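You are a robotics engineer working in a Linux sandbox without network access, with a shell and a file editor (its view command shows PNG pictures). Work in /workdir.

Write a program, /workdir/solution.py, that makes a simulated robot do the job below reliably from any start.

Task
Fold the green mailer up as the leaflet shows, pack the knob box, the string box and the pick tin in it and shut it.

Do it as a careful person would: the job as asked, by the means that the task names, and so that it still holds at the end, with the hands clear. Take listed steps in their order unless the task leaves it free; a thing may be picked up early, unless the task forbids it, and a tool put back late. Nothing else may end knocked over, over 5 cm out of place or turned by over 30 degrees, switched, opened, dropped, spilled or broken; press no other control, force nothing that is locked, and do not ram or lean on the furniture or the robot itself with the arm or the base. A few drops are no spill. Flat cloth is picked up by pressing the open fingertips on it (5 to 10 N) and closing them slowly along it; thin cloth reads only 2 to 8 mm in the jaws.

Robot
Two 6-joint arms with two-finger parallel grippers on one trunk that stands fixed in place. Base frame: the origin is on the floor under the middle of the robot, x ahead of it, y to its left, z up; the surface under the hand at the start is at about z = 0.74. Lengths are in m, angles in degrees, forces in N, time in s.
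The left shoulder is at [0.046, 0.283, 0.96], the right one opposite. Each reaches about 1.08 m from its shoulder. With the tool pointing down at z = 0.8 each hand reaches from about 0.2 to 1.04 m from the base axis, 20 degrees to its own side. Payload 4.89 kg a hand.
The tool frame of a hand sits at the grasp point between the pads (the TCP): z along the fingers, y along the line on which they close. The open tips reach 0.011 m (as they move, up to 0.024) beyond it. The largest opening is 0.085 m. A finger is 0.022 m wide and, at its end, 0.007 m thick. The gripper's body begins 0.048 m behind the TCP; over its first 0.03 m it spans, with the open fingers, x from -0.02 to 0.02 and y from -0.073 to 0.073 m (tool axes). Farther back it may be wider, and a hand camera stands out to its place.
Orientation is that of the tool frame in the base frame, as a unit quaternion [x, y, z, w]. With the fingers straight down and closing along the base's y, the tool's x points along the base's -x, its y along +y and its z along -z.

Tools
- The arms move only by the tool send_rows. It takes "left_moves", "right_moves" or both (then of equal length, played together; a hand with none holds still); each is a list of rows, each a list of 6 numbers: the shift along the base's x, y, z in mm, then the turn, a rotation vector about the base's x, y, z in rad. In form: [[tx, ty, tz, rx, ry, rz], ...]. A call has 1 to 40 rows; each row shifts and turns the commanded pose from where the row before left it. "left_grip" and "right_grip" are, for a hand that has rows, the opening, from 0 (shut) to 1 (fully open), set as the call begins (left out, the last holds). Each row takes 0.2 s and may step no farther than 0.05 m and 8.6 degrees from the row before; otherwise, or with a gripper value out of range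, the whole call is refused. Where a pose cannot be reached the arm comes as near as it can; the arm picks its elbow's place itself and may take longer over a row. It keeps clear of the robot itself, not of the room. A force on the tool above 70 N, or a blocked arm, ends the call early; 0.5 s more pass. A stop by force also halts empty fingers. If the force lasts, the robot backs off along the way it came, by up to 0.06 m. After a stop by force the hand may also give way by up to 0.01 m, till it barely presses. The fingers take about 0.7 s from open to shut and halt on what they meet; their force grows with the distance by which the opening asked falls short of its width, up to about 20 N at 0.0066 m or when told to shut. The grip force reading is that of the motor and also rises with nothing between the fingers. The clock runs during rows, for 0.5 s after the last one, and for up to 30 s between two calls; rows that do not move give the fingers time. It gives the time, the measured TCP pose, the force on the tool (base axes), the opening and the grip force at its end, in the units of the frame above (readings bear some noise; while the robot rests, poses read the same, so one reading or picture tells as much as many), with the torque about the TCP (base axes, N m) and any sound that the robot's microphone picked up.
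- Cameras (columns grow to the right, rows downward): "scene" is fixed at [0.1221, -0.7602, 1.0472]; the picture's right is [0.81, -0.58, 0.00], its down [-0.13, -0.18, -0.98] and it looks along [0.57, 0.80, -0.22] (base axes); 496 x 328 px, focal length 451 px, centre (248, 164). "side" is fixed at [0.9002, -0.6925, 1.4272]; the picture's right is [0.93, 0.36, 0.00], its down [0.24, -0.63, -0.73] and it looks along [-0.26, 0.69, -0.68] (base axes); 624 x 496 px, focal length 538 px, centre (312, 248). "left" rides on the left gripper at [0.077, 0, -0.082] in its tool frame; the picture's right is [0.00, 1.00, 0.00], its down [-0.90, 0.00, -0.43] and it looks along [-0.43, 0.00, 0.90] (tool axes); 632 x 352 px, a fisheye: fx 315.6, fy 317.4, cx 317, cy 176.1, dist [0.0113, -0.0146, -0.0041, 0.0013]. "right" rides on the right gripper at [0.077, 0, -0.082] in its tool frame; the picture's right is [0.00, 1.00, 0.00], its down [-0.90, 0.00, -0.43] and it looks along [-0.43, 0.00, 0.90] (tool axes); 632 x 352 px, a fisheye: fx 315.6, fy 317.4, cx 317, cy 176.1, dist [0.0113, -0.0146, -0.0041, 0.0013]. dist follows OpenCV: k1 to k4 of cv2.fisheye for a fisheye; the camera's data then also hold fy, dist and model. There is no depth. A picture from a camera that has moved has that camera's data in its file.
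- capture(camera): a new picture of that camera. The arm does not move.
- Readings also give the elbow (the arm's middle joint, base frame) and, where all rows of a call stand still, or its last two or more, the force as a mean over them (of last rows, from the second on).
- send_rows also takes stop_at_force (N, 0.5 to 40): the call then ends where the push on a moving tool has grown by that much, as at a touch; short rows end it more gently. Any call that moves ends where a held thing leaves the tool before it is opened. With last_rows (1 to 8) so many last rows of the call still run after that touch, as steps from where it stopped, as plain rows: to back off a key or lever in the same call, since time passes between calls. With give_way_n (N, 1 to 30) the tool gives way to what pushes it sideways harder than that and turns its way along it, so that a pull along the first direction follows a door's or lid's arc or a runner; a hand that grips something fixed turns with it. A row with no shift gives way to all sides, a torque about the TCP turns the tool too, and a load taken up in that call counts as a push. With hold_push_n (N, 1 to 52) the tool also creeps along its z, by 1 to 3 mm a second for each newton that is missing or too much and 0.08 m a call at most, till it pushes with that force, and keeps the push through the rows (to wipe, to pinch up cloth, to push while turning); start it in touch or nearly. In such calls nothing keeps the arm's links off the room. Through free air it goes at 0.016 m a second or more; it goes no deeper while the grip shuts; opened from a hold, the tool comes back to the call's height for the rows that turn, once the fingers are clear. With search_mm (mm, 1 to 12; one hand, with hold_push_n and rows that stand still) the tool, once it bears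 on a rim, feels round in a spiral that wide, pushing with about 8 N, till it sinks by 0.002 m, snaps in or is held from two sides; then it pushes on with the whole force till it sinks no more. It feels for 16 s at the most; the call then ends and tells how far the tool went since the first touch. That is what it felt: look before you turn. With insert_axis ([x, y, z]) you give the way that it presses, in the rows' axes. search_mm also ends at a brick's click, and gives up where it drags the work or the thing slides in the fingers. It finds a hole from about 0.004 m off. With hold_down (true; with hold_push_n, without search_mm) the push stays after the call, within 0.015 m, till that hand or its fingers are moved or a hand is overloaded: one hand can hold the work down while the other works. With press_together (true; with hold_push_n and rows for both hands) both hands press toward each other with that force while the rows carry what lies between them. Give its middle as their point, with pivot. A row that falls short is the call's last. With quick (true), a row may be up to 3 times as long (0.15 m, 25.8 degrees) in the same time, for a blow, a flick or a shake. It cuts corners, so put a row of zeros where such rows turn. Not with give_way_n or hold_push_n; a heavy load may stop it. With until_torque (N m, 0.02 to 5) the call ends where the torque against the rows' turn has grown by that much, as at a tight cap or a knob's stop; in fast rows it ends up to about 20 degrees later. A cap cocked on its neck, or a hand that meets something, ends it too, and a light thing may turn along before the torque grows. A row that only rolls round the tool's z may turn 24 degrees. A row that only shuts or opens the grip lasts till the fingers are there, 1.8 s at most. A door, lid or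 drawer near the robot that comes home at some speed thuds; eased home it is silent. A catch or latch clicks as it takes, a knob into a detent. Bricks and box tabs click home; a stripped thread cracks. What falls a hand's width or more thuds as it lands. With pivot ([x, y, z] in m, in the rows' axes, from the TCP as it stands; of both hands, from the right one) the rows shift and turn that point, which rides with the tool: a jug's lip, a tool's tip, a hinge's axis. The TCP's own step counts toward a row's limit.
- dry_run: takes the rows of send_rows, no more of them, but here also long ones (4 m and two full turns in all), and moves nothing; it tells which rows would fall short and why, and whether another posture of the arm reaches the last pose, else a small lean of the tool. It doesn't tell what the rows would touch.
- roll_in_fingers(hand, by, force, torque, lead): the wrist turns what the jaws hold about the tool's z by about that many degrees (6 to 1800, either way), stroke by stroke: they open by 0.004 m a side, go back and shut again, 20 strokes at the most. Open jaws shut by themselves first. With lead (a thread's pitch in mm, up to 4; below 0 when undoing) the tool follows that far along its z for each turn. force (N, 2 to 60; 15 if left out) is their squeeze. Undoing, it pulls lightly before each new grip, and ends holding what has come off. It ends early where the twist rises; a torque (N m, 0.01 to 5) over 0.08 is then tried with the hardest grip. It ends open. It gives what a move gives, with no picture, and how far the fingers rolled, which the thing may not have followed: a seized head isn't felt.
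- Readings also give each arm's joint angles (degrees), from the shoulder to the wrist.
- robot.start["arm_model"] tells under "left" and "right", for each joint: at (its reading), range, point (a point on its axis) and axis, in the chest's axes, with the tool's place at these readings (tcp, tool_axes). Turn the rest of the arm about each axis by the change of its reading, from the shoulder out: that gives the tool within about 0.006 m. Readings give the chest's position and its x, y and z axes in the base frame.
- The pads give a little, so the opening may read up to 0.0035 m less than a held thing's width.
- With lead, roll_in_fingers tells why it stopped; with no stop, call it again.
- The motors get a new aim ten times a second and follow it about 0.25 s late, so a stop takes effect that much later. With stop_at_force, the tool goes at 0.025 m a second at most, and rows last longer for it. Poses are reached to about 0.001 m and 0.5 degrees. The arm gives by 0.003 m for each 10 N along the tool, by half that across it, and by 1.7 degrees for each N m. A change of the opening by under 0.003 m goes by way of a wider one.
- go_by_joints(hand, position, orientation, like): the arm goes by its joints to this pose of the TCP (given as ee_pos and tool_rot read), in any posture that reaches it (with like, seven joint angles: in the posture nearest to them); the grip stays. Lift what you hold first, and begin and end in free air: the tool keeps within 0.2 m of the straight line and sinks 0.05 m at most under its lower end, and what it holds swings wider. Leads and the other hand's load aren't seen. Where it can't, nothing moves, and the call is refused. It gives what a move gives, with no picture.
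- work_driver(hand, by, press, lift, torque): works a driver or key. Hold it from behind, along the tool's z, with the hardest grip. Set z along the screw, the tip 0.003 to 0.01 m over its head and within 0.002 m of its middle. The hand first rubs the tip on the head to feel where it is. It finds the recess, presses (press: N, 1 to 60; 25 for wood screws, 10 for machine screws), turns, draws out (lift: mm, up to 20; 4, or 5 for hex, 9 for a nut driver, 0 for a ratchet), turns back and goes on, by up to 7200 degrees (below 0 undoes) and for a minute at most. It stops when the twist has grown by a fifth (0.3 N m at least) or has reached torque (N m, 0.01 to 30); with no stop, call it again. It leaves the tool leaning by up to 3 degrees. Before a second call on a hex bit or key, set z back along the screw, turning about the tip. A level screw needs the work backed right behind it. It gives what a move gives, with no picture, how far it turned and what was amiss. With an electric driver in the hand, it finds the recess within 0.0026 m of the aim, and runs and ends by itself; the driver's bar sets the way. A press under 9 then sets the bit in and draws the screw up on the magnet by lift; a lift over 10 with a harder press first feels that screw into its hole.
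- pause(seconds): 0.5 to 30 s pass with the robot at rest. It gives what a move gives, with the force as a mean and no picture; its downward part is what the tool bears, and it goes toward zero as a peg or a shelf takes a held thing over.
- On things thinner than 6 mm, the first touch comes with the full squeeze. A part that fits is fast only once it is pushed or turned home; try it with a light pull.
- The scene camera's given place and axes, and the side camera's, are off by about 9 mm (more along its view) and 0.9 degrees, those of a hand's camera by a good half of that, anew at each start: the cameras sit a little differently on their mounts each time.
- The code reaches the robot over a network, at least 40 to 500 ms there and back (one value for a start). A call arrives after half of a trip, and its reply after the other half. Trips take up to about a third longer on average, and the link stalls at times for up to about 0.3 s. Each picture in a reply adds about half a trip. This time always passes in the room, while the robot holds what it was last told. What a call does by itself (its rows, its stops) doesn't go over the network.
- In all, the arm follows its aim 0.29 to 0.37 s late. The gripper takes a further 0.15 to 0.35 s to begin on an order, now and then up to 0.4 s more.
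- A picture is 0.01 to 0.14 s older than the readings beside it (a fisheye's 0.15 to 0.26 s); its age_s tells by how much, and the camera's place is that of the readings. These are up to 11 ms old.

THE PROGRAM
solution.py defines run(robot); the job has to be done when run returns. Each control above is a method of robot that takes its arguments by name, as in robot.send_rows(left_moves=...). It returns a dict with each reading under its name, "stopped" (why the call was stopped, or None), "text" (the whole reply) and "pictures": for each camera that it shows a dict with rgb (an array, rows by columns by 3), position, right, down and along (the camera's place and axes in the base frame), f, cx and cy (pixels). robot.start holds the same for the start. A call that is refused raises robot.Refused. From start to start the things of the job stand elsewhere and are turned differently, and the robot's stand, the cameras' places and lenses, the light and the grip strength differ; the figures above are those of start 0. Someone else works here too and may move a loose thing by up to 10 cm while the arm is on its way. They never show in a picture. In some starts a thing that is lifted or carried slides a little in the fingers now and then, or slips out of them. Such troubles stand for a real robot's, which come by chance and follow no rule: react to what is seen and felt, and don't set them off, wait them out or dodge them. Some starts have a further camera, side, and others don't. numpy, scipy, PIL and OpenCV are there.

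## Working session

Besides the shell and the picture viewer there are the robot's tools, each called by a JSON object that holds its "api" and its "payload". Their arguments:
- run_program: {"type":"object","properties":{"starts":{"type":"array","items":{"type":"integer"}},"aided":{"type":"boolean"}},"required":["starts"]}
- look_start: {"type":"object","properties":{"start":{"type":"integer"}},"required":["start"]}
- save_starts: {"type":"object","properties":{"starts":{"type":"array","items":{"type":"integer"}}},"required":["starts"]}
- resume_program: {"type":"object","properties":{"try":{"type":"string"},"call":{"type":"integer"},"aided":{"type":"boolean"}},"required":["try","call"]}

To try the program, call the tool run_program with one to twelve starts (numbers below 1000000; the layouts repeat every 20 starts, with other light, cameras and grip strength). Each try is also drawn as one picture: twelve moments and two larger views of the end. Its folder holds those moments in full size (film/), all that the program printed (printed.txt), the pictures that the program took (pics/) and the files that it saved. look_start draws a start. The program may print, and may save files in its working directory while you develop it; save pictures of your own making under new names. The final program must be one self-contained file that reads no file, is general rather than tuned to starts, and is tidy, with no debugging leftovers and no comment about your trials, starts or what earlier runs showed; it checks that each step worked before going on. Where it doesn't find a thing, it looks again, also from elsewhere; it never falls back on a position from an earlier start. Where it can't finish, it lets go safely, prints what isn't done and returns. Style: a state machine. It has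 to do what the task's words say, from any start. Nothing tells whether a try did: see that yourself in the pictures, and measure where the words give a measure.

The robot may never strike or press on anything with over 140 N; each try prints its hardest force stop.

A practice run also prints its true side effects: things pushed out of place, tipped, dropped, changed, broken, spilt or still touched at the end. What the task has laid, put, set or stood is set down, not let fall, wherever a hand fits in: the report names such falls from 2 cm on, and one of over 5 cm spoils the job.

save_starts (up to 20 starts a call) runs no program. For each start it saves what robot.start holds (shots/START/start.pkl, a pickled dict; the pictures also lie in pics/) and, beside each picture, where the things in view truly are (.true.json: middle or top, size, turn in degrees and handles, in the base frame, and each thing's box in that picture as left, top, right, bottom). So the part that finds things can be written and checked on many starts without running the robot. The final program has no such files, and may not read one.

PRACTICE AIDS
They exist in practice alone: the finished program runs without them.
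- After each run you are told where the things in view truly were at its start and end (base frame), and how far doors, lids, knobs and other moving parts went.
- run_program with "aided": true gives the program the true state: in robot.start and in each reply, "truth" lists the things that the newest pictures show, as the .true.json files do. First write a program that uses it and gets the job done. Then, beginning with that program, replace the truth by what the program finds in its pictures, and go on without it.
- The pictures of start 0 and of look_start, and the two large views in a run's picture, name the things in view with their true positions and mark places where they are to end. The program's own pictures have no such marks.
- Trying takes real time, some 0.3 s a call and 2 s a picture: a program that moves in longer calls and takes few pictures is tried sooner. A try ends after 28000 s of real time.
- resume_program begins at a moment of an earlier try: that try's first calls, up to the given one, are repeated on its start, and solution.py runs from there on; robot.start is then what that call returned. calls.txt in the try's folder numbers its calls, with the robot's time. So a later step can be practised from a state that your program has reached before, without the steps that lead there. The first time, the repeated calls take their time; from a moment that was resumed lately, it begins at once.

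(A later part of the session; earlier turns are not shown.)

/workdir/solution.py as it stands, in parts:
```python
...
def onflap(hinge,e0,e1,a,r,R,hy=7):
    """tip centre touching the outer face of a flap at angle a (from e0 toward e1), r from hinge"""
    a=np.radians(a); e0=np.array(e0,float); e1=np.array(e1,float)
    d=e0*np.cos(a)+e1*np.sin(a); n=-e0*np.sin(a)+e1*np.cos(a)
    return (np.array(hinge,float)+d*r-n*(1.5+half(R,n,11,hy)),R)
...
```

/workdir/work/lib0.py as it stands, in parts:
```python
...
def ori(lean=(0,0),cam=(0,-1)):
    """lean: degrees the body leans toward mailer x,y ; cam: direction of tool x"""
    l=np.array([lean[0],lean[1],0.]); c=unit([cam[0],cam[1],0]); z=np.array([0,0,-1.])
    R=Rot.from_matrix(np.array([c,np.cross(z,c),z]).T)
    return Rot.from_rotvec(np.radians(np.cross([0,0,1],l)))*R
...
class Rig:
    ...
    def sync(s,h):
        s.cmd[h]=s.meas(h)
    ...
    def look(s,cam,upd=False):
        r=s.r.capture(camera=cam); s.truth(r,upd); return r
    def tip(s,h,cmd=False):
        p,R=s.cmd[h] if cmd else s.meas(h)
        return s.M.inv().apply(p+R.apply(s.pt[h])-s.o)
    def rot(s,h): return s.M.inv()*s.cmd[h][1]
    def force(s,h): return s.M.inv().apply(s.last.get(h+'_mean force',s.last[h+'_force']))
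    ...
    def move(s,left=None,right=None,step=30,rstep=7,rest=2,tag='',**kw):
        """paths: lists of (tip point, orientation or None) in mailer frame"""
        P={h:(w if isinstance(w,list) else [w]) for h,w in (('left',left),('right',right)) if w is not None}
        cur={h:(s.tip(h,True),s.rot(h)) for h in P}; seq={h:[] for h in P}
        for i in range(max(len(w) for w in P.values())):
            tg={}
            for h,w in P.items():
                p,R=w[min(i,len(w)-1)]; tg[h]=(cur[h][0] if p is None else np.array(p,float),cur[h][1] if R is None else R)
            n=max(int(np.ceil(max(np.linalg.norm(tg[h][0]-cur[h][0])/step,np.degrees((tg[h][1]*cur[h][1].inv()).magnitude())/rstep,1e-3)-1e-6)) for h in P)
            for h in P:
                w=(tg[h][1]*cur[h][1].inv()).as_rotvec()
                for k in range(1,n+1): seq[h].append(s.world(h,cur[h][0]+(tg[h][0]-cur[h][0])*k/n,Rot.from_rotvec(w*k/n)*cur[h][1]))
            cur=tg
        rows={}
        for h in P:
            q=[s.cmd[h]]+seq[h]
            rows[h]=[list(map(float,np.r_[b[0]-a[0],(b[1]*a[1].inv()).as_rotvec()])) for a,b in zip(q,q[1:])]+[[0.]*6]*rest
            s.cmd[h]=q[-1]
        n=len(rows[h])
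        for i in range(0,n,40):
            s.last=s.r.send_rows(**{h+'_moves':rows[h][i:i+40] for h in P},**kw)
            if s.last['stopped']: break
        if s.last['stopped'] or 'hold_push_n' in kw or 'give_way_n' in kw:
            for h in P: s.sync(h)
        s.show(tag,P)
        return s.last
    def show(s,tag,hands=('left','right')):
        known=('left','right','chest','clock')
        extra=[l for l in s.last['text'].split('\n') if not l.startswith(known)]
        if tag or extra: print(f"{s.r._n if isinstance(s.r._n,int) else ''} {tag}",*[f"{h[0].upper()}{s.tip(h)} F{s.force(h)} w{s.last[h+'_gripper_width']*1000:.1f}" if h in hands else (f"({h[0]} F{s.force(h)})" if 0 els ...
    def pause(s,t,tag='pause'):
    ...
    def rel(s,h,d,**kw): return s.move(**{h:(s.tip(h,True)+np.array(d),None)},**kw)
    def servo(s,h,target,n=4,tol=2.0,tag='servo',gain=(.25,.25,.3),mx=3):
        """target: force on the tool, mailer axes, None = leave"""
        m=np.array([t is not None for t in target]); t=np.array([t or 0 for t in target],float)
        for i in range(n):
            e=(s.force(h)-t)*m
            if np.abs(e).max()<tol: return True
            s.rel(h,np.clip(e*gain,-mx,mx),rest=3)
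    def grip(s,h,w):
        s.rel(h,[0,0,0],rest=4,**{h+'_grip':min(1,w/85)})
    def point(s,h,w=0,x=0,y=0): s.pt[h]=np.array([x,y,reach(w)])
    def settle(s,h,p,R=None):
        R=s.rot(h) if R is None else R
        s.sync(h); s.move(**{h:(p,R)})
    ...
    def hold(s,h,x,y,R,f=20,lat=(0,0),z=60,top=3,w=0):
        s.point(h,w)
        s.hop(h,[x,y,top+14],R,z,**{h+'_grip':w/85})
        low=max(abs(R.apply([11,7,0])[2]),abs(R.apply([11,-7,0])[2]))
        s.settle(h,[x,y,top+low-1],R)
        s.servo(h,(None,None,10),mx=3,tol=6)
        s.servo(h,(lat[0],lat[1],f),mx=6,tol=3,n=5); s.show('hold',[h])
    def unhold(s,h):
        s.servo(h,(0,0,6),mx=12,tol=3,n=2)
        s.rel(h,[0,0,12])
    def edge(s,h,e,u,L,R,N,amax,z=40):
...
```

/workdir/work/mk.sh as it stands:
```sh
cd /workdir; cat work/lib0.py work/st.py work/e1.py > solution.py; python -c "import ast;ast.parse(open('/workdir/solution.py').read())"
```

```bash
cd /workdir; cat > work/st.py <<'EOF'
def half(R,n,hx=11,hy=7): return abs(R.apply([1,0,0])@n)*hx+abs(R.apply([0,1,0])@n)*hy
def onflap(hinge,e0,e1,a,r,R,hy=7):
    """tip centre touching the outer face of a flap at angle a (from e0 toward e1), r from hinge"""
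    a=np.radians(a); e0=np.array(e0,float); e1=np.array(e1,float)
    d=e0*np.cos(a)+e1*np.sin(a); n=-e0*np.sin(a)+e1*np.cos(a)
    return (np.array(hinge,float)+d*r-n*(1.5+half(R,n,11,hy)),R)
def mix(A,B,t): return Rot.from_rotvec((B*A.inv()).as_rotvec()*min(t,1))*A
def hands(s): return ('right','left') if s>0 else ('left','right')
def crease(g,h,f):
    """press a long wall (f=+1 back, -1 front) straight down"""
    R=g.rot(h)
    for i in range(9):
        p=g.tip(h); F=g.force(h)
        c=[p+R.apply([x,y,0]) for x in(-11,11) for y in(-7,7)]
        a=max(np.degrees(np.arctan2(q[2]-3.1,(q[1]*f-51.6))) for q in c)
        if a>159 or F[2]>32: break
        g.rel(h,[F[0]*.2,F[1]*.2,-np.clip((161-a)*.7,2.5,6)],step=3,rest=3)
    g.show(f'crease {i} {a:.1f}',[h])
def sidehold(g,s,z=40):
    g.hold(hands(s)[0],150*s,0,ori((28*s,0),(s,0)),36,z=z,w=75)
def prelift(g):
    g.hold('left',0,30,ori((-25,0)),38,(0,8))
    g.edge('right',(28,-111.8),(0,1),60.2,ori(),18,50)
    g.move(right=[([150,-135,70],None),([150,267,70],None)])
    g.unhold('left'); g.hold('left',-15,-15,ori((-25,-10)),38,(0,-8),z=20)
    g.edge('right',(0,267),(0,-1),54.5,ori(),17,50)
def walls(g):
    R=ori((60,0)); sy=np.sign(R.apply([0,1,0])[0])
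    g.move(right=[([60,285,70],None)],right_grip=1)
    g.point('right',85,0,sy*46.1)
    g.move(right=[([60,282,50],R),([60,282,15],R)]); g.settle('right',[60,280,7.5])
    H=[60,51.6,1.5]; f=lambda a,r,R,hy=3.5:onflap(H,[0,1,0],[0,0,1],a,r,R,hy)
    g.move(right=[([60,255,7.5],None),([60,243,13],None),([60,235,27],None)],step=5,rest=0)
    g.move(right=[f(a,183,R) for a in np.r_[np.linspace(15,90,12),np.linspace(85,45,7)]],tag='over',rest=3); g.look('left')
    g.unhold('left'); sidehold(g,-1); g.look('left',True)
    g.move(right=[f(a,183,R) for a in np.linspace(50,146,16)],rest=0)
    g.point('right')
    g.move(right=[f(140,183,R,7)],right_grip=0,rest=4,step=8)
    R2=ori((25,20))
    g.move(right=[f(140-3*t,183-133*t,mix(R,R2,1.5*t),7) for t in np.linspace(0,1,15)],tag='slid',rest=3)
    crease(g,'right',1); g.look('left')
    g.move(right=[f(137,50+133*t,mix(R,R2,1.5*(1-t)),7) for t in np.linspace(0,1,10)]+[f(a,183,R,7) for a in np.linspace(130,85,8)]); g.look('left',True)
def front(g):
    R=ori((15,0))
    g.move(right=[([200,85,180],None),([220,-40,100],R),([100,-135,60],R),([60,-135,20],R)])
    H=[60,-51.6,1.5]; f=lambda a,r:onflap(H,[0,-1,0],[0,0,1],a,r,R)
    g.move(right=[([60,-115,20],None),([60,-100,32],None),([60,-85,42],None)]+[f(a,50) for a in np.linspace(80,137,9)],step=8,rest=3)
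    crease(g,'right',-1); g.look('left')
    g.move(right=[f(a,46) for a in np.linspace(140,75,8)]+[([60,-110,60],None)]); g.look('left',True)
def ears(g,s,amax=168):
    h,o=hands(s); g.point(h)
    def bk(a,z=14): return onflap([95*s,51.6,z],[s,0,0],[0,-1,0],a,33,ori((45*s,np.interp(a,[0,90],[5,-20]))))
    def fr(a,z=12):
        n=np.array([-s*np.sin(np.radians(a)),np.cos(np.radians(a))])
        return onflap([95*s,-51.6,z],[s,0,0],[0,1,0],a,33,ori(-n*[25,8]))
    R=bk(-60)[1]
    g.move(**{h:[([190*s,-60,70],ori((20*s,0))),([190*s,115,60],R),([120*s,115,20],R)]+[bk(a) for a in np.linspace(-60,amax,22)]},tag='beM',rest=3,**{h+'_grip':0}); g.look(h)
    g.move(**{h:[bk(a) for a in np.linspace(amax,60,8)]+[([170*s,0,50],None)]})
    g.move(**{h:[([170*s,-110,70],ori()),([110*s,-115,30],fr(-60)[1])]+[fr(a) for a in np.linspace(-60,amax,22)]},tag='feM',rest=3); g.look(h)
    g.move(**{h:[fr(a) for a in np.linspace(amax,60,8)]+[([170*s,-30,50],None)]}); g.look(h,True)
def seat(g,s):
    h,o=hands(s); R=ori((20*s,-10))
    g.move(**{h:[([150*s,-90,50],R),([70*s,-90,50],R),([70*s,-68,50],R)]})
    g.move(**{h:[([70*s,-57,50],R)]},step=1,stop_at_force=2.5,tag='seatF')
    R=ori((55*s,0))
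    g.move(**{h:[([70*s,-90,50],None),([190*s,-90,80],None),([200*s,100,125],R),([120*s,100,125],R),([120*s,52,125],R)]},tag='seatB',rest=3)
    g.move(**{h:[([120*s,80,125],R),([200*s,80,125],R),([190*s,-30,125],ori((15*s,-12)))]}); g.look(h)
def side(g,s):
    h,o=hands(s)
    g.edge(h,(226.3*s,-25),(-s,0),60,ori(),10,55,z=70)
    y=-8; g.point(h)
    O=lambda l:ori((l*s,-8))
    def pol(p,r,l=55): p=np.radians(p); return ([s*(98.3+r*np.cos(p)),y,1.5+r*np.sin(p)],O(l))
    rr=lambda p:np.interp(p,[4,10,25,80],[119,113,108,100])
    g.move(**{h:[([250*s,y,40],O(55)),([240*s,y,10],None)]+[pol(p,rr(p)) for p in np.linspace(4,90,16)]},rest=0)
    g.move(**{h:[pol(70,105),pol(45,115),pol(25,115),pol(12,95),pol(14,58)]+[pol(p,52) for p in np.linspace(18,78,10)]+[([115*s,y,42],O(55))]},rest=0)
    sy=np.sign(O(0).apply([0,1,0])[0])*s
    g.point(h,40,0,sy*20)
    g.move(**{h:[([130*s,y,28],O(55))]},rest=5,**{h+'_grip':40/85})
    g.move(**{h:[([122*s,y,48],None),([103*s,y,52],None),([101.5*s,y,45],O(25)),([101*s,y,22],O(0))]},step=4,rstep=4,rest=3,tag='down'); g.look(h)
    for w in (28,18,0):
        g.point(h,max(w,9),0,sy*max(w,9.6)/2)
        g.move(**{h:[([100*s,y,20],O(0))]},step=2,rest=4,tag=f'w{w}',**{h+'_grip':w/85})
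    g.look(h)
    g.rel(h,[0,0,-6],step=2,rest=3,tag='dn'); g.look(h); g.rel(h,[0,0,6])
    g.grip(h,22); g.look(h)
EOF
cat > work/e1.py <<'EOF'
def run(robot):
    g=Rig(robot)
    prelift(g); walls(g); front(g); ears(g,1)
    sidehold(g,1,60); g.unhold('left'); g.look('right',True); ears(g,-1); seat(g,-1)
    g.hold('left',-30,-5,ori((-15,-12)),35,(-4,0),z=90); g.unhold('right'); g.look('right',True)
    side(g,1)
EOF
sh work/mk.sh
```

```text
(no output)
```

{"api": "run_program", "payload": {"starts": [14], "aided": true}}

```text
start 14: the program ran to its end; ended at 364 s after 144 calls; force stops 0; side effects: parts box is still touched; parts box right inner is still touched; picture: runs/021_start14/film.png
truly, at the start (base frame, m): green mailer middle [0.493, -0.163, 0.741], turned -82.0 degrees; knob box middle [0.46, 0.192, 0.751], turned -141.0 degrees; green mailer inside top [0.497, -0.163, 0.743], turned -82.0 degrees; string box middle [0.725, 0.044, 0.749], turned 26.0 degrees; pick tin middle [0.621, 0.091, 0.748], turned 115.0 degrees; green mailer right back ear middle [0.589, -0.268, 0.741], turned to 0.0 degrees (shut 90.0, open 0.0); green mailer right wall top middle [0.516, -0.324, 0.741], turned to -0.0 degrees (shut 90.0, open 0.0); green mailer right outer wall middle [0.511, -0.291, 0.741], turned to -0.0 degrees (shut 90.0, open 0.0); green mailer right lid wing middle [0.669, -0.248, 0.741], turned to 0.0 degrees (shut 90.0, open 0.0); green mailer right inner wall middle [0.521, -0.357, 0.741], turned to -0.0 degrees (shut 90.0, open 0.0); green mailer back wall middle [0.574, -0.151, 0.741], turned to -0.0 degrees (shut 90.0, open 0.0); green mailer right front ear middle [0.43, -0.291, 0.741], turned to -0.0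 degrees (shut 90.0, open 0.0); green mailer lid middle [0.653, -0.14, 0.741], turned to -0.0 degrees (shut 90.0, open 0.0); saddle bridge middle [0.61, 0.283, 0.747], turned -87.0 degrees; tailpiece middle [0.61, 0.22, 0.746], turned -93.0 degrees; dome knob middle [0.71, 0.283, 0.749], turned -90.0 degrees
truly, at the end (base frame, m): green mailer middle [0.492, -0.164, 0.741], turned -82.0 degrees; knob box middle [0.46, 0.192, 0.751], turned -141.0 degrees; green mailer inside top [0.495, -0.163, 0.743], turned -82.0 degrees; string box middle [0.725, 0.044, 0.749], turned 26.0 degrees; pick tin middle [0.621, 0.091, 0.748], turned 115.0 degrees; green mailer right inner wall middle [0.504, -0.25, 0.778], turned to 117.4 degrees (shut 90.0, open 0.0); green mailer right outer wall middle [0.506, -0.261, 0.772], turned to 90.0 degrees (shut 90.0, open 0.0); green mailer right front ear middle [0.478, -0.262, 0.77], turned to 90.0 degrees (shut 90.0, open 0.0); green mailer right wall top middle [0.506, -0.258, 0.805], turned to 51.7 degrees (shut 90.0, open 0.0); green mailer right back ear middle [0.54, -0.253, 0.774], turned to 89.5 degrees (shut 90.0, open 0.0); green mailer front wall middle [0.441, -0.171, 0.772], turned to 91.4 degrees (shut 90.0, open 0.0); green mailer left front ear middle [0.448, -0.069, 0.77], turned to 76.8 degrees (shut 90.0, open 0.0); green mailer left back ear middle [0.512, -0.064, 0.774], turned to 89.5 degrees (shut 90.0, open 0.0); green mailer back wall middle [0.548, -0.155, 0.772], turned to 79.1 degrees (shut 90.0, open 0.0); green mailer left outer wall middle [0.473, -0.036, 0.742], turned to 0.4 degrees (shut 90.0, open 0.0); green mailer right lid wing middle [0.579, -0.261, 0.851], turned to 0.0 degrees (shut 90.0, open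 0.0)
truly, parts that move: green mailer right back ear turns from 90 (shut) to 0 (open) degrees: 0 at the start, -52.7 to 160.8 on the way, 89.5 at the end; green mailer right wall top turns from 90 (shut) to 0 (open) degrees: -0 at the start, -0.3 to 58.8 on the way, 51.7 at the end; green mailer right outer wall turns from 90 (shut) to 0 (open) degrees: -0 at the start, -0.2 to 90.4 on the way, 90 at the end; green mailer right lid wing turns from 90 (shut) to 0 (open) degrees: 0 at the start, 0 to 0 on the way, 0 at the end; green mailer right inner wall turns from 90 (shut) to 0 (open) degrees: -0 at the start, -0 to 125.4 on the way, 117.4 at the end; green mailer back wall turns from 90 (shut) to 0 (open) degrees: -0 at the start, -0 to 155.5 on the way, 79.1 at the end; green mailer right front ear turns from 90 (shut) to 0 (open) degrees: -0 at the start, -50.6 to 164.9 on the way, 90 at the end; green mailer lid turns from 90 (shut) to 0 (open) degrees: -0 at the start, -0 to 9.6 on the way, 0.6 at the end
8 16.6  1.8] w0.0
39 arc  R[  0.4 256.1  44.8] F[ 2.8 11.1  8.5] w0.0
45 over  R[ 62.3 186.5 120.8] F[-0.1  0.8 -0.1] w85.3
  T M[1.1 0.9 1. ] yaw -82.0 tilt 0 F=24.7 B=42.8 LID=2.7 TF=26.6
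56 hold L[-147.6   -0.7    5.8] F[-0.8 -2.5 35.6] w78.5 
  T M[0. 0. 2.] yaw -83.0 tilt 0 B=40.5 LID=2.1 lT=1.8
60 slid  R[60.7 16.8 40.5] F[-0.1  0.5  3.8] w0.0
66 crease 6 159.7  R[60.6 22.4 17.1] F[-1.8 -0.9 29. ] w0.0
  T M[0. 0. 1.] yaw -83.0 tilt 0 B=155.5 lBE=-55.5 rBE=-52.7
  T M[0. 0. 2.] yaw -83.0 tilt 0 B=92.6 LID=1.6 TF=25.6 lBE=-26.5 rBE=-25.4
78 crease 7 161.9  R[ 61.9 -24.9  17.2] F[ 1.2 -1.3 29.3] w0.0
  T M[-0.4  5.1  1. ] yaw -82.0 tilt 0 F=155.2 lFE=-50.6 rFE=-50.6
  T M[0. 0. 2.] yaw -82.0 tilt 0 F=91.0 lFE=-25.5 rFE=-25.5
82 beM  R[66.  31.  13.2] F[ 0.8 -0.5  0.2] w0.0
  T M[-0.1 -1.   2. ] yaw -82.0 tilt 0 B=83.5 rBE=160.7
85 feM  R[ 67.5 -32.5  10.9] F[0.9 0.4 0.3] w0.0
  T  F=86.4 rFE=164.9 rBE=88.0
  T M[0. 0. 2.] yaw -82.0 tilt 0 rFE=90.5
94 hold  R[149.9  -0.1   6. ] F[-2.6 -1.5 36.9] w77.5
97  L[-146.     1.3   13.4] F[ 0.3 -0.3 -0.1] w85.4  stopped in row 3 (left hand): the held thing left the tool; the commanded pose is now the measured one
  T  lT=1.3 rT=0.5
100 beM L[-65.4  32.8  13.3] F[-0.8 -0.7 -0.1] w0.1 
  T M[ 1.  -0.1  2. ] yaw -82.0 tilt 0 B=84.1 lBE=163.5
103 feM L[-66.5 -32.5  11. ] F[-0.2  0.9  0.4] w0.1 
  T M[ 1.  -0.1  1. ] yaw -82.0 tilt 0 F=85.6 B=83.5 lFE=168.0 lBE=89.6
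  T M[0. 0. 1.] yaw -82.0 tilt 0 lFE=92.2
108 seatF L[-70.5 -57.6  50.5] F[ 0.3 -1.6 -0.3] w0.1 
109 seatB L[-120.2   51.5  126. ] F[-0.5  0.3  0.2] w0.1 
  T M[-1.   0.1  2. ] yaw -82.0 tilt 0 B=92.5 lW=1.3
117 hold L[-28.5  -4.8   4.5] F[-6.6 -0.8 32.1] w0.1 
  T M[0. 0. 1.] yaw -82.0 tilt 0 F=92.7 B=78.2 lFE=83.8
129 edge  R[231.2 -27.2  -0.1] F[ 9.  -1.5  1.5] w0.0
130 arc  R[203.6 -27.   50.9] F[ 5.6 -2.   5.8] w0.0
135 down  R[102.2 -10.2  21.2] F[-0.7 -0.1  1. ] w40.0
  T M[1.1 0.9 1. ] yaw -82.0 tilt 0 F=91.6 lFE=77.0 rBE=89.3 rO=89.4 rT=19.8 rI=124.7
137 w28  R[100.2  -9.7  19.1] F[ 3.3 -0.7  3.3] w29.7 stopped in row 7 (right hand): the held thing left the tool; the commanded pose is now the measured one
138 w18  R[99.9 -7.  19.1] F[-1.2 -0.4  0.2] w18.8
139 w0  R[100.2  -8.2  20. ] F[ 0.3 -1.  -0.7] w9.4
  T M[0.1 1.  2. ] yaw -81.0 tilt 0 B=78.8 rFE=89.9 rBE=89.9 rO=90.4 rT=57.9 rI=121.6
141 dn  R[100.3  -8.2  18.9] F[ 0.  -2.6 10.3] w9.4
  T M[0.1 1.  1. ] yaw -81.0 tilt 0 rT=58.8 rI=120.7
  T M[2.3 1.7 1. ] yaw -82.0 tilt 0 rT=51.7 rI=117.4
```

```bash
cd /workdir; python - <<'EOF'
p='work/st.py'; s=open(p).read()
s=s.replace("""        if a>159 or F[2]>32: break
        g.rel(h,[F[0]*.2,F[1]*.2,""","""        if a>160 or F[2]>34: break
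        want=f*.25*F[2]
        g.rel(h,[F[0]*.2,(F[1]-want)*.2-f*np.clip(45-(51.6-p[1]*f),0,2.5),""")
i=s.index('def prelift'); j=s.index('def walls')
s=s[:i]+'''def prelift(g):
    g.move(right=[([180,-100,90],None),([180,267,90],None)])
    g.unhold('left'); g.hold('left',-15,-8,ori((-25,-5)),38,(0,-8),z=20)
    g.edge('right',(0,267),(0,-1),54.5,ori(),17,50)
'''+s[j:]
s=s.replace("""    R=ori((15,0))
    g.move(right=[([200,85,180],None),([220,-40,100],R),([100,-135,60],R),([60,-135,20],R)])""","""    g.hold('left',0,32,ori((-25,5)),38,(0,8))
    g.edge('right',(28,-111.8),(0,1),60.2,ori(),18,50)
    g.servo('left',(0,3,38))
    R=ori((15,0))
    g.move(right=[([60,-138,50],R),([60,-135,20],R)])""")
s=s.replace("np.linspace(130,85,8)]); g.look","np.linspace(130,85,8)]+[([220,85,180],None),([220,-40,100],None)]); g.look")
open(p,'w').write(s)
p='work/lib0.py'; s=open(p).read()
s=s.replace("""        s.show(tag,P)
        return s.last""","""        if s.last['stopped'] and 'left the tool' in s.last['text'] and 'again' not in tag:
            return s.move(**{h:[cur[h]] for h in P},step=step,rest=rest,tag=tag+'again',**kw)
        s.show(tag,P)
        return s.last""")
open(p,'w').write(s)
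EOF
cat > work/e1.py <<'EOF'
def run(robot):
    g=Rig(robot)
    front(g); prelift(g); walls(g); ears(g,1)
    sidehold(g,1,60); g.unhold('left'); g.look('right',True); ears(g,-1); seat(g,-1)
    g.move(left=[([-35,-30,90],ori((-8,-20)))])
    g.hold('left',-35,-8,ori((-8,-14)),35,(-4,0),z=70); g.unhold('right'); g.look('right',True)
    side(g,1)
EOF
sh work/mk.sh
```

```text
(no output)
```

{"api": "run_program", "payload": {"starts": [14], "aided": true}}

```text
start 14: the program ran to its end; ended at 381 s after 155 calls; force stops 0; side effects: parts box is still touched; picture: runs/022_start14/film.png
truly, at the start (base frame, m): green mailer middle [0.493, -0.163, 0.741], turned -82.0 degrees; knob box middle [0.46, 0.192, 0.751], turned -141.0 degrees; green mailer inside top [0.497, -0.163, 0.743], turned -82.0 degrees; string box middle [0.725, 0.044, 0.749], turned 26.0 degrees; pick tin middle [0.621, 0.091, 0.748], turned 115.0 degrees; green mailer right back ear middle [0.589, -0.268, 0.741], turned to 0.0 degrees (shut 90.0, open 0.0); green mailer right wall top middle [0.516, -0.324, 0.741], turned to -0.0 degrees (shut 90.0, open 0.0); green mailer right outer wall middle [0.511, -0.291, 0.741], turned to -0.0 degrees (shut 90.0, open 0.0); green mailer right lid wing middle [0.669, -0.248, 0.741], turned to 0.0 degrees (shut 90.0, open 0.0); green mailer right inner wall middle [0.521, -0.357, 0.741], turned to -0.0 degrees (shut 90.0, open 0.0); green mailer back wall middle [0.574, -0.151, 0.741], turned to -0.0 degrees (shut 90.0, open 0.0); green mailer right front ear middle [0.43, -0.291, 0.741], turned to -0.0 degrees (shut 90.0, open 0.0); green mailer lid middle [0.653, -0.14, 0.741], turned to -0.0 degrees (shut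 90.0, open 0.0); saddle bridge middle [0.61, 0.283, 0.747], turned -87.0 degrees; tailpiece middle [0.61, 0.22, 0.746], turned -93.0 degrees; dome knob middle [0.71, 0.283, 0.749], turned -90.0 degrees
truly, at the end (base frame, m): green mailer middle [0.478, -0.16, 0.741], turned -81.0 degrees; knob box middle [0.46, 0.192, 0.751], turned -141.0 degrees; green mailer inside top [0.482, -0.16, 0.743], turned -81.0 degrees; string box middle [0.725, 0.044, 0.749], turned 26.0 degrees; pick tin middle [0.621, 0.091, 0.748], turned 115.0 degrees; green mailer right front ear middle [0.466, -0.26, 0.77], turned to 87.1 degrees (shut 90.0, open 0.0); green mailer right back ear middle [0.522, -0.248, 0.771], turned to 92.9 degrees (shut 90.0, open 0.0); green mailer right outer wall middle [0.499, -0.288, 0.742], turned to 0.3 degrees (shut 90.0, open 0.0); green mailer front wall middle [0.428, -0.169, 0.772], turned to 92.2 degrees (shut 90.0, open 0.0); green mailer left front ear middle [0.435, -0.072, 0.77], turned to 92.0 degrees (shut 90.0, open 0.0); green mailer back wall middle [0.529, -0.152, 0.772], turned to 89.5 degrees (shut 90.0, open 0.0); green mailer left back ear middle [0.491, -0.062, 0.771], turned to 89.3 degrees (shut 90.0, open 0.0); green mailer right wall top middle [0.504, -0.321, 0.742], turned to -0.2 degrees (shut 90.0, open 0.0); green mailer right lid wing middle [0.547, -0.26, 0.853], turned to -0.0 degrees (shut 90.0, open 0.0); green mailer left outer wall middle [0.457, -0.033, 0.742], turned to 0.1 degrees (shut 90.0, open 0.0); green mailer lid middle [0.529, -0.152, 0.852], turned to 1.0 degrees (shut 90.0, open 0.0)
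truly, parts that move: green mailer right back ear turns from 90 (shut) to 0 (open) degrees: 0 at the start, -56.2 to 165.1 on the way, 92.9 at the end; green mailer right wall top turns from 90 (shut) to 0 (open) degrees: -0 at the start, -0.4 to 1.3 on the way, -0.2 at the end; green mailer right outer wall turns from 90 (shut) to 0 (open) degrees: -0 at the start, -0.2 to 0.3 on the way, 0.3 at the end; green mailer right lid wing turns from 90 (shut) to 0 (open) degrees: 0 at the start, 0 to 0 on the way, -0 at the end; green mailer right inner wall turns from 90 (shut) to 0 (open) degrees: -0 at the start, -0.2 to 0.2 on the way, -0.2 at the end; green mailer back wall turns from 90 (shut) to 0 (open) degrees: -0 at the start, -0 to 157 on the way, 89.5 at the end; green mailer right front ear turns from 90 (shut) to 0 (open) degrees: -0 at the start, -75.5 to 166.6 on the way, 87.1 at the end; green mailer lid turns from 90 (shut) to 0 (open) degrees: -0 at the start, -11.1 to 8.8 on the way, 1 at the end
  T M[0. 0. 1.] yaw -82.0 tilt 0 
9 hold L[-2.  31.5  3.4] F[ 0.1  7.4 36.2] w0.0 
18 edge  R[  28.2 -123.4    0.1] F[ -2.3 -16.8   1.6] w0.0
19 arc  R[ 27.8 -99.   49.7] F[  1.8 -12.1  10.1] w0.0
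28 crease 5 162.7  R[59.1 -9.6 21.4] F[-2.2 -6.3 11.4] w0.0
  T  F=160.4 lFE=-75.5 rFE=-75.5
  T  F=93.8 lFE=-38.9 rFE=-38.9
43 hold L[-14.7  -8.8   3.7] F[-2.  -7.9 37.3] w0.0 
52 edge  R[  1.9 277.    0.2] F[-1.5 18.1  1.5] w0.0
53 arc  R[  2.5 255.9  44. ] F[0.7 9.  5.5] w0.0
59 over  R[ 59.3 187.3 123.7] F[0.3 0.7 0. ] w85.4
  T M[-0.1 -1.   1. ] yaw -82.0 tilt 0 B=42.7 LID=2.6 TF=26.3
69 hold L[-149.9    1.1    6.2] F[ 0.  -2.2 34.3] w77.4 
  T M[0. 0. 2.] yaw -83.0 tilt 0 F=92.9 B=39.9 LID=2.0 lT=1.7
73 slid  R[60.  18.3 43. ] F[0.6 1.  2.3] w0.0
79 crease 6 160.2  R[59.7  8.9 21.6] F[-1.   9.2 31.6] w0.0
  T M[0. 0. 1.] yaw -83.0 tilt 0 B=157.0 LID=-11.1 lBE=-60.6 rBE=-56.2
  T M[0. 0. 2.] yaw -83.0 tilt 0 B=94.2 rFE=-38.4 lBE=-30.6
84 beM  R[64.6 33.  13.8] F[ 0.4 -0.9 -0.1] w0.0
  T  B=84.9 rBE=165.0
87 feM  R[ 65.7 -32.1  12.6] F[0.4 0.6 0.3] w0.0
  T  F=87.5 rFE=166.6 rBE=92.9
  T  rFE=91.5
96 hold  R[149.2  -0.    5.5] F[-2.1 -2.5 37. ] w78.6
100 again L[-147.1    4.7   15.9] F[ 0.1 -0.2 -0.1] w75.1 
  T  lT=1.2
103 beM L[-66.5  33.5  14.8] F[-0.3 -1.   0.3] w0.0 
  T  lBE=163.4
106 feM L[-65.6 -31.4  12.6] F[-0.3  0.4  0.2] w0.0 
  T  lFE=168.1 lBE=89.5
  T  lFE=92.3
111 seatF L[-70.5 -58.2  50.3] F[-0.6 -2.3 -0.1] w0.0 
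112 seatB L[-120.4   52.9  126.1] F[-0.4  0.2  0.2] w0.0 
  T M[-0.9  1.1  2. ] yaw -83.0 tilt 0 lW=1.3
122 hold L[-32.8  -7.5   4.8] F[-4.2 -1.3 34.7] w0.0 
124 again  R[148.4  -1.    7.7] F[ 0.8 -0.2  4.4] w75.1
  T M[0. 0. 1.] yaw -83.0 tilt 0 F=92.7 B=92.7 LID=1.3 rT=0.5
140 edge  R[223.9 -25.5  -0.3] F[4.5 0.1 2.1] w0.0
141 arc  R[194.3 -25.7  50.2] F[-0.1 -0.2  0. ] w0.0
146 down  R[102.7  -9.2  23.7] F[ 0.1 -0.2  0. ] w40.0
  T M[-13.    0.6   1. ] yaw -84.0 tilt 0 B=92.0 rT=-0.3
148 w28  R[101.1  -8.4  21.5] F[0.  0.1 0.1] w28.0
149 w18  R[101.6  -8.7  21.7] F[-0.1 -0.2  0.1] w17.9
150 w0  R[100.7  -8.9  21.7] F[-2.2  0.1  0.3] w3.2
  T M[-1.7 -5.8  1. ] yaw -81.0 tilt 0 F=91.5 B=90.1 rFE=87.1 rBE=97.1
152 dn  R[100.6  -8.2  20.8] F[-1.1 -2.1 12.2] w2.7
  T  F=92.7
  T  F=92.2 B=89.5 rBE=92.9
```

```bash
cd /workdir; python - <<'EOF'
p='work/st.py'; s=open(p).read()
s=s.replace("36,z=z,w=75)","36,z=z,w=85)")
open(p,'w').write(s)
p='work/lib0.py'; s=open(p).read()
s=s.replace("""            for h in P: s.sync(h)
""","""            for h in P: s.sync(h)
        if s.last['stopped']:
            for h in ('left','right'):
                if h not in P:
                    t=(s.tip(h,True),s.rot(h)); s.sync(h); l=s.last
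                    s.move(**{h:[t]},tag='restore'); s.last['stopped']=l['stopped']; s.last['text']=l['text']
""")
open(p,'w').write(s)
EOF
cat > work/e1.py <<'EOF'
def run(robot):
    g=Rig(robot); g.point('right',75)
    g.rel('right',[0,0,25],right_grip=1); g.look('right',True)
    side(g,1)
EOF
sh work/mk.sh; sed -n '120,124p' runs/022_start14/calls.txt
```

```text
120 299.8 s send_rows
121 301.6 s send_rows
122 303.0 s send_rows
123 305.3 s send_rows
124 305.7 s capture
```

{"api": "resume_program", "payload": {"try": "022_start14", "call": 121, "aided": true}}

```text
start 14: the program ran to its end; ended at 370 s after 28 calls; force stops 0; side effects: parts box is still touched; parts box right inner is still touched; picture: runs/023_start14/film.png
truly, at the start (base frame, m): green mailer middle [0.493, -0.163, 0.741], turned -82.0 degrees; knob box middle [0.46, 0.192, 0.751], turned -141.0 degrees; green mailer inside top [0.497, -0.163, 0.743], turned -82.0 degrees; string box middle [0.725, 0.044, 0.749], turned 26.0 degrees; pick tin middle [0.621, 0.091, 0.748], turned 115.0 degrees; green mailer right back ear middle [0.589, -0.268, 0.741], turned to 0.0 degrees (shut 90.0, open 0.0); green mailer right wall top middle [0.516, -0.324, 0.741], turned to -0.0 degrees (shut 90.0, open 0.0); green mailer right outer wall middle [0.511, -0.291, 0.741], turned to -0.0 degrees (shut 90.0, open 0.0); green mailer right lid wing middle [0.669, -0.248, 0.741], turned to 0.0 degrees (shut 90.0, open 0.0); green mailer right inner wall middle [0.521, -0.357, 0.741], turned to -0.0 degrees (shut 90.0, open 0.0); green mailer back wall middle [0.574, -0.151, 0.741], turned to -0.0 degrees (shut 90.0, open 0.0); green mailer right front ear middle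 [0.43, -0.291, 0.741], turned to -0.0 degrees (shut 90.0, open 0.0); green mailer lid middle [0.653, -0.14, 0.741], turned to -0.0 degrees (shut 90.0, open 0.0); saddle bridge middle [0.61, 0.283, 0.747], turned -87.0 degrees; tailpiece middle [0.61, 0.22, 0.746], turned -93.0 degrees; dome knob middle [0.71, 0.283, 0.749], turned -90.0 degrees
truly, at the end (base frame, m): green mailer middle [0.484, -0.16, 0.741], turned -83.0 degrees; knob box middle [0.46, 0.192, 0.751], turned -141.0 degrees; green mailer inside top [0.488, -0.16, 0.743], turned -83.0 degrees; string box middle [0.725, 0.044, 0.749], turned 26.0 degrees; pick tin middle [0.621, 0.091, 0.748], turned 115.0 degrees; green mailer right inner wall middle [0.495, -0.247, 0.776], turned to 104.3 degrees (shut 90.0, open 0.0); green mailer right outer wall middle [0.496, -0.258, 0.772], turned to 89.3 degrees (shut 90.0, open 0.0); green mailer right front ear middle [0.468, -0.258, 0.77], turned to 89.4 degrees (shut 90.0, open 0.0); green mailer right wall top middle [0.496, -0.255, 0.804], turned to 66.0 degrees (shut 90.0, open 0.0); green mailer right back ear middle [0.528, -0.251, 0.773], turned to 89.4 degrees (shut 90.0, open 0.0); green mailer front wall middle [0.433, -0.166, 0.772], turned to 91.1 degrees (shut 90.0, open 0.0); green mailer left front ear middle [0.444, -0.07, 0.77], turned to 92.1 degrees (shut 90.0, open 0.0); green mailer left back ear middle [0.505, -0.062, 0.773], turned to 89.4 degrees (shut 90.0, open 0.0); green mailer back wall middle [0.539, -0.153, 0.772], turned to 83.2 degrees (shut 90.0, open 0.0); green mailer left outer wall middle [0.468, -0.032, 0.742], turned to 0.2 degrees (shut 90.0, open 0.0); green mailer right lid wing middle [0.562, -0.261, 0.852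], turned to 1.4 degrees (shut 90.0, open 0.0)
truly, parts that move: green mailer right back ear turns from 90 (shut) to 0 (open) degrees: 0 at the start, -56.2 to 165.1 on the way, 89.4 at the end; green mailer right wall top turns from 90 (shut) to 0 (open) degrees: -0 at the start, -0.3 to 81.2 on the way, 66 at the end; green mailer right outer wall turns from 90 (shut) to 0 (open) degrees: -0 at the start, -0.2 to 90 on the way, 89.3 at the end; green mailer right lid wing turns from 90 (shut) to 0 (open) degrees: 0 at the start, 0 to 1.4 on the way, 1.4 at the end; green mailer right inner wall turns from 90 (shut) to 0 (open) degrees: -0 at the start, -0 to 110.7 on the way, 104.3 at the end; green mailer back wall turns from 90 (shut) to 0 (open) degrees: -0 at the start, -0 to 157 on the way, 83.2 at the end; green mailer right front ear turns from 90 (shut) to 0 (open) degrees: -0 at the start, -75.5 to 166.6 on the way, 89.4 at the end; green mailer lid turns from 90 (shut) to 0 (open) degrees: -0 at the start, -11.1 to 8.8 on the way, 1.3 at the end
  T M[0. 0. 1.] yaw -83.0 tilt 0 F=92.7 B=92.7 LID=1.3 lFE=92.3 rFE=91.4 lBE=89.5 rBE=92.9
  T  
11 edge  R[229.8 -27.2  -0.2] F[ 9.9 -0.5  1.4] w0.0
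12 arc  R[203.3 -27.6  49.9] F[5.7 3.9 5.9] w0.0
17 down  R[ 99.8 -11.   20.9] F[1.  0.  0.6] w41.0
  T M[-1.   0.1  1. ] yaw -83.0 tilt 0 F=91.3 B=83.2 rW=1.3 rBE=89.1 rO=87.9 rT=78.6 rI=67.3
19 w28  R[100.  -10.8  18.9] F[0.4 1.  1.6] w26.7
21 restore L[-33.   -8.3   5.6] F[-0.4  0.5  2.6] w0.0 
22 w18again  R[98.8 -8.9 20.8] F[-0.1 -0.2 -0. ] w18.2
23 w0  R[99.2 -8.5 20.7] F[-1.9  0.5  1. ] w9.2
  T M[-1.   0.1  2. ] yaw -83.0 tilt 0 rFE=89.5 rO=90.0 rT=69.4 rI=110.7
25 dn  R[99.3 -8.3 20.7] F[ 0.1 -3.6 15.4] w9.2
  T M[-1.   0.1  1. ] yaw -83.0 tilt 0 
  T  rI=109.3
```

```bash
cd /workdir; python - <<'EOF'
p='work/st.py'; s=open(p).read()
s=s.replace("y=-8; g.point(h)\n    O=lambda l:ori((l*s,-8))","y=-12; g.point(h)\n    O=lambda l:Rot.from_euler('x',15,degrees=True)*ori((l*s,0))if 0 else Rot.from_euler('y',l*s,degrees=True)*ori((0,-16))")
open(p,'w').write(s)
EOF
sh work/mk.sh
```

```text
(no output)
```

{"api": "resume_program", "payload": {"try": "022_start14", "call": 121, "aided": true}}

```text
start 14: the program ran to its end; ended at 365 s after 26 calls; force stops 0; side effects: parts box is still touched; parts box right inner is still touched; picture: runs/024_start14/film.png
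truly, at the start (base frame, m): green mailer middle [0.493, -0.163, 0.741], turned -82.0 degrees; knob box middle [0.46, 0.192, 0.751], turned -141.0 degrees; green mailer inside top [0.497, -0.163, 0.743], turned -82.0 degrees; string box middle [0.725, 0.044, 0.749], turned 26.0 degrees; pick tin middle [0.621, 0.091, 0.748], turned 115.0 degrees; green mailer right back ear middle [0.589, -0.268, 0.741], turned to 0.0 degrees (shut 90.0, open 0.0); green mailer right wall top middle [0.516, -0.324, 0.741], turned to -0.0 degrees (shut 90.0, open 0.0); green mailer right outer wall middle [0.511, -0.291, 0.741], turned to -0.0 degrees (shut 90.0, open 0.0); green mailer right lid wing middle [0.669, -0.248, 0.741], turned to 0.0 degrees (shut 90.0, open 0.0); green mailer right inner wall middle [0.521, -0.357, 0.741], turned to -0.0 degrees (shut 90.0, open 0.0); green mailer back wall middle [0.574, -0.151, 0.741], turned to -0.0 degrees (shut 90.0, open 0.0); green mailer right front ear middle [0.43, -0.291, 0.741], turned to -0.0 degrees (shut 90.0, open 0.0); green mailer lid middle [0.653, -0.14, 0.741], turned to -0.0 degrees (shut 90.0, open 0.0); saddle bridge middle [0.61, 0.283, 0.747], turned -87.0 degrees; tailpiece middle [0.61, 0.22, 0.746], turned -93.0 degrees; dome knob middle [0.71, 0.283, 0.749], turned -90.0 degrees
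truly, at the end (base frame, m): green mailer middle [0.484, -0.161, 0.741], turned -83.0 degrees; knob box middle [0.46, 0.192, 0.751], turned -141.0 degrees; string box middle [0.725, 0.044, 0.749], turned 26.0 degrees; pick tin middle [0.621, 0.091, 0.748], turned 115.0 degrees; green mailer right front ear middle [0.467, -0.258, 0.77], turned to 89.4 degrees (shut 90.0, open 0.0); green mailer right inner wall middle [0.494, -0.248, 0.776], turned to 103.5 degrees (shut 90.0, open 0.0); green mailer right outer wall middle [0.496, -0.259, 0.772], turned to 89.4 degrees (shut 90.0, open 0.0); green mailer right wall top middle [0.495, -0.256, 0.804], turned to 67.8 degrees (shut 90.0, open 0.0); green mailer front wall middle [0.434, -0.167, 0.772], turned to 91.2 degrees (shut 90.0, open 0.0); green mailer right back ear middle [0.528, -0.251, 0.774], turned to 89.4 degrees (shut 90.0, open 0.0); green mailer left front ear middle [0.445, -0.071, 0.77], turned to 92.2 degrees (shut 90.0, open 0.0); green mailer left back ear middle [0.506, -0.062, 0.774], turned to 89.4 degrees (shut 90.0, open 0.0); green mailer back wall middle [0.54, -0.154, 0.772], turned to 81.6 degrees (shut 90.0, open 0.0); green mailer left outer wall middle [0.469, -0.033, 0.742], turned to 0.4 degrees (shut 90.0, open 0.0); green mailer right lid wing middle [0.563, -0.261, 0.851], turned to 4.1 degrees (shut 90.0, open 0.0); green mailer lid middle [0.552, -0.153, 0.851], turned to -1.0 degrees (shut 90.0, open 0.0)
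truly, parts that move: green mailer right back ear turns from 90 (shut) to 0 (open) degrees: 0 at the start, 0 to 92.9 on the way, 89.4 at the end; green mailer right wall top turns from 90 (shut) to 0 (open) degrees: -0 at the start, -0.5 to 77.8 on the way, 67.8 at the end; green mailer right outer wall turns from 90 (shut) to 0 (open) degrees: -0 at the start, -0 to 90 on the way, 89.4 at the end; green mailer right lid wing turns from 90 (shut) to 0 (open) degrees: 0 at the start, 0 to 4.1 on the way, 4.1 at the end; green mailer right inner wall turns from 90 (shut) to 0 (open) degrees: -0 at the start, -0 to 110.7 on the way, 103.5 at the end; green mailer back wall turns from 90 (shut) to 0 (open) degrees: -0 at the start, -0 to 92.7 on the way, 81.6 at the end; green mailer right front ear turns from 90 (shut) to 0 (open) degrees: -0 at the start, -0 to 91.4 on the way, 89.4 at the end; green mailer lid turns from 90 (shut) to 0 (open) degrees: -0 at the start, -1 to 1.3 on the way, -1 at the end
  T M[0. 0. 1.] yaw -83.0 tilt 0 F=92.7 B=92.7 LID=1.3 lFE=92.3 rFE=91.4 lBE=89.5 rBE=92.9
  T  
11 edge  R[229.7 -27.   -0.1] F[9.4 2.6 0.7] w0.0
12 arc  R[202.7 -27.5  50.6] F[5.4 3.8 5.2] w0.0
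17 down  R[ 99.8 -15.7  20.3] F[1.6 1.  2.1] w41.0
  T M[-1.   0.1  1. ] yaw -83.0 tilt 0 F=91.3 B=81.6 LID=-1.0 rW=4.1 rBE=89.1 rO=88.2 rT=77.8 rI=69.2
19 w28  R[ 99.7 -15.5  18.2] F[-0.  -0.4  1.6] w28.4
20 w18  R[ 99.9 -15.   17.9] F[ 2.1 -2.   1.7] w17.4
21 w0  R[ 99.5 -15.1  17.8] F[-1.4 -0.7  2.2] w9.3
  T M[0. 0. 1.] yaw -83.0 tilt 0 rFE=89.5 rO=90.0 rT=69.4 rI=110.7
23 dn  R[ 99.5 -15.   17.6] F[ 0.5 -1.1 14.8] w9.3
  T  
  T  rO=89.4 rT=67.8 rI=103.5
```

```bash
cd /workdir; python - <<'EOF'
p='work/st.py'; s=open(p).read()
s=s.replace("([120*s,52,125],R)]},tag='seatB',rest=3)","([120*s,80,125],R)]}); g.move(**{h:[([120*s,65.5,125],R)]},step=3,tag='seatB',rest=3)")
s=s.replace("Rot.from_euler('x',15,degrees=True)*ori((l*s,0))if 0 else Rot.from_euler('y',l*s,degrees=True)*ori((0,-16))","Rot.from_euler('y',l*s,degrees=True)*ori((0,-10))").replace("y=-12; g.point(h)","y=-8; g.point(h)")
open(p,'w').write(s)
EOF
cat > work/e1.py <<'EOF'
def run(robot):
    g=Rig(robot); g.point('right',75)
    seat(g,-1)
    g.move(left=[([-35,-30,90],ori((-8,-20)))])
    g.hold('left',-35,-8,ori((-8,-14)),35,(-4,0),z=70)
    g.rel('right',[0,0,25],right_grip=1); g.look('right',True)
    side(g,1)
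EOF
sh work/mk.sh; sed -n '106,109p' runs/022_start14/calls.txt
```

```text
106 265.6 s capture
107 269.5 s send_rows
108 269.9 s capture
109 272.9 s send_rows
```

{"api": "resume_program", "payload": {"try": "022_start14", "call": 107, "aided": true}}

```text
start 14: the program ran to its end; ended at 368 s after 41 calls; force stops 0; side effects: parts box is still touched; picture: runs/025_start14/film.png
truly, at the start (base frame, m): green mailer middle [0.493, -0.163, 0.741], turned -82.0 degrees; knob box middle [0.46, 0.192, 0.751], turned -141.0 degrees; green mailer inside top [0.497, -0.163, 0.743], turned -82.0 degrees; string box middle [0.725, 0.044, 0.749], turned 26.0 degrees; pick tin middle [0.621, 0.091, 0.748], turned 115.0 degrees; green mailer right back ear middle [0.589, -0.268, 0.741], turned to 0.0 degrees (shut 90.0, open 0.0); green mailer right wall top middle [0.516, -0.324, 0.741], turned to -0.0 degrees (shut 90.0, open 0.0); green mailer right outer wall middle [0.511, -0.291, 0.741], turned to -0.0 degrees (shut 90.0, open 0.0); green mailer right lid wing middle [0.669, -0.248, 0.741], turned to 0.0 degrees (shut 90.0, open 0.0); green mailer right inner wall middle [0.521, -0.357, 0.741], turned to -0.0 degrees (shut 90.0, open 0.0); green mailer back wall middle [0.574, -0.151, 0.741], turned to -0.0 degrees (shut 90.0, open 0.0); green mailer right front ear middle [0.43, -0.291, 0.741], turned to -0.0 degrees (shut 90.0, open 0.0); green mailer lid middle [0.653, -0.14, 0.741], turned to -0.0 degrees (shut 90.0, open 0.0); saddle bridge middle [0.61, 0.283, 0.747], turned -87.0 degrees; tailpiece middle [0.61, 0.22, 0.746], turned -93.0 degrees; dome knob middle [0.71, 0.283, 0.749], turned -90.0 degrees
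truly, at the end (base frame, m): green mailer middle [0.484, -0.162, 0.741], turned -84.0 degrees; knob box middle [0.46, 0.192, 0.751], turned -141.0 degrees; green mailer inside top [0.488, -0.161, 0.743], turned -84.0 degrees; string box middle [0.725, 0.044, 0.749], turned 26.0 degrees; pick tin middle [0.621, 0.091, 0.748], turned 115.0 degrees; green mailer right inner wall middle [0.494, -0.253, 0.775], turned to 104.3 degrees (shut 90.0, open 0.0); green mailer right outer wall middle [0.495, -0.26, 0.772], turned to 89.7 degrees (shut 90.0, open 0.0); green mailer right front ear middle [0.467, -0.26, 0.77], turned to 89.5 degrees (shut 90.0, open 0.0); green mailer right wall top middle [0.495, -0.256, 0.803], turned to 74.8 degrees (shut 90.0, open 0.0); green mailer right back ear middle [0.523, -0.253, 0.77], turned to 89.5 degrees (shut 90.0, open 0.0); green mailer front wall middle [0.434, -0.168, 0.772], turned to 91.2 degrees (shut 90.0, open 0.0); green mailer left front ear middle [0.446, -0.072, 0.77], turned to 92.2 degrees (shut 90.0, open 0.0); green mailer left back ear middle [0.502, -0.064, 0.77], turned to 89.4 degrees (shut 90.0, open 0.0); green mailer back wall middle [0.535, -0.156, 0.772], turned to 90.2 degrees (shut 90.0, open 0.0); green mailer right lid wing middle [0.546, -0.265, 0.853], turned to -0.0 degrees (shut 90.0, open 0.0); green mailer left outer wall middle [0.47, -0.034, 0.742], turned to 0.1 degrees (shut 90.0, open 0.0)
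truly, parts that move: green mailer right back ear turns from 90 (shut) to 0 (open) degrees: 0 at the start, -56.2 to 165.1 on the way, 89.5 at the end; green mailer right wall top turns from 90 (shut) to 0 (open) degrees: -0 at the start, -0 to 98.8 on the way, 74.8 at the end; green mailer right outer wall turns from 90 (shut) to 0 (open) degrees: -0 at the start, -0.2 to 90.2 on the way, 89.7 at the end; green mailer right lid wing turns from 90 (shut) to 0 (open) degrees: 0 at the start, 0 to 0 on the way, -0 at the end; green mailer right inner wall turns from 90 (shut) to 0 (open) degrees: -0 at the start, -0 to 110.1 on the way, 104.3 at the end; green mailer back wall turns from 90 (shut) to 0 (open) degrees: -0 at the start, -0 to 157 on the way, 90.2 at the end; green mailer right front ear turns from 90 (shut) to 0 (open) degrees: -0 at the start, -75.5 to 166.6 on the way, 89.5 at the end; green mailer lid turns from 90 (shut) to 0 (open) degrees: -0 at the start, -11.1 to 8.8 on the way, 0.9 at the end
  T M[0. 0. 2.] yaw -83.0 tilt 0 lFE=92.3 rFE=91.4 lBE=89.5 rBE=92.9 lT=1.2
4 restore  R[150.3   0.7   7.8] F[-0.8 -0.5  5.5] w73.9
4 seatF L[-70.  -59.   52.3] F[0.1 0.1 0.1] w0.0  stopped in row 13 (left hand): the force on the tool changed by as much as was asked; the commanded pose now lies on the row's line, as far along as the tool got
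6 seatB L[-120.    65.   124.5] F[-0.2 -0.2  0.2] w0.0 
  T M[0.1 1.  2. ] yaw -84.0 tilt 0 
16 hold L[-34.3  -7.7   4.9] F[-5.3  0.9 33.4] w0.0 
  T M[0. 0. 1.] yaw -84.0 tilt 0 F=92.7 B=90.2
26 edge  R[230.8 -24.3  -0.2] F[ 9.  -0.6  1.8] w0.0
27 arc  R[203.9 -24.7  48.3] F[ 4.7 -0.4  3.9] w0.0
32 down  R[102.3  -7.9  20.2] F[-0.7  0.   1.1] w39.9
  T M[ 1.  -0.1  1. ] yaw -84.0 tilt 0 F=91.2 rFE=90.4 rBE=90.8 rO=88.4 rT=90.5 rI=55.8
34 w28  R[101.   -7.2  17.1] F[-0.3  0.1  1.9] w27.2
35 w18  R[99.8 -7.2 17.6] F[-0.1  2.4 -0.1] w20.5
36 w0  R[100.7  -7.5  18.5] F[1.5 2.  2.2] w9.3
  T  rFE=89.5 rBE=89.5 rO=90.0 rT=70.0 rI=110.1
38 dn  R[100.8  -7.5  18.4] F[ 1.6 -0.8 15.5] w9.3
  T  
  T  rT=74.7 rI=104.4
```

```bash
cd /workdir; cat >> work/st.py <<'EOF'
def tamp(g,s):
    h,o=hands(s); g.point(h); R=ori((0,-8))
    g.move(**{h:[([95*s,-8,80],None)]}); g.look(h)
    g.move(**{h:[([91*s,-8,70],R)]},rest=4,**{h+'_grip':0})
    for z in (65,62,59):
        g.move(**{h:[([91*s,-8,z],R)]},step=2,rest=3,tag='tamp'); g.look(h)
    g.move(**{h:[([91*s,-8,80],R)]}); g.look(h)
EOF
cat > work/e1.py <<'EOF'
def run(robot):
    g=Rig(robot); tamp(g,1)
EOF
sh work/mk.sh; tail -1 runs/025_start14/calls.txt
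```

```text
148 367.3 s capture
```

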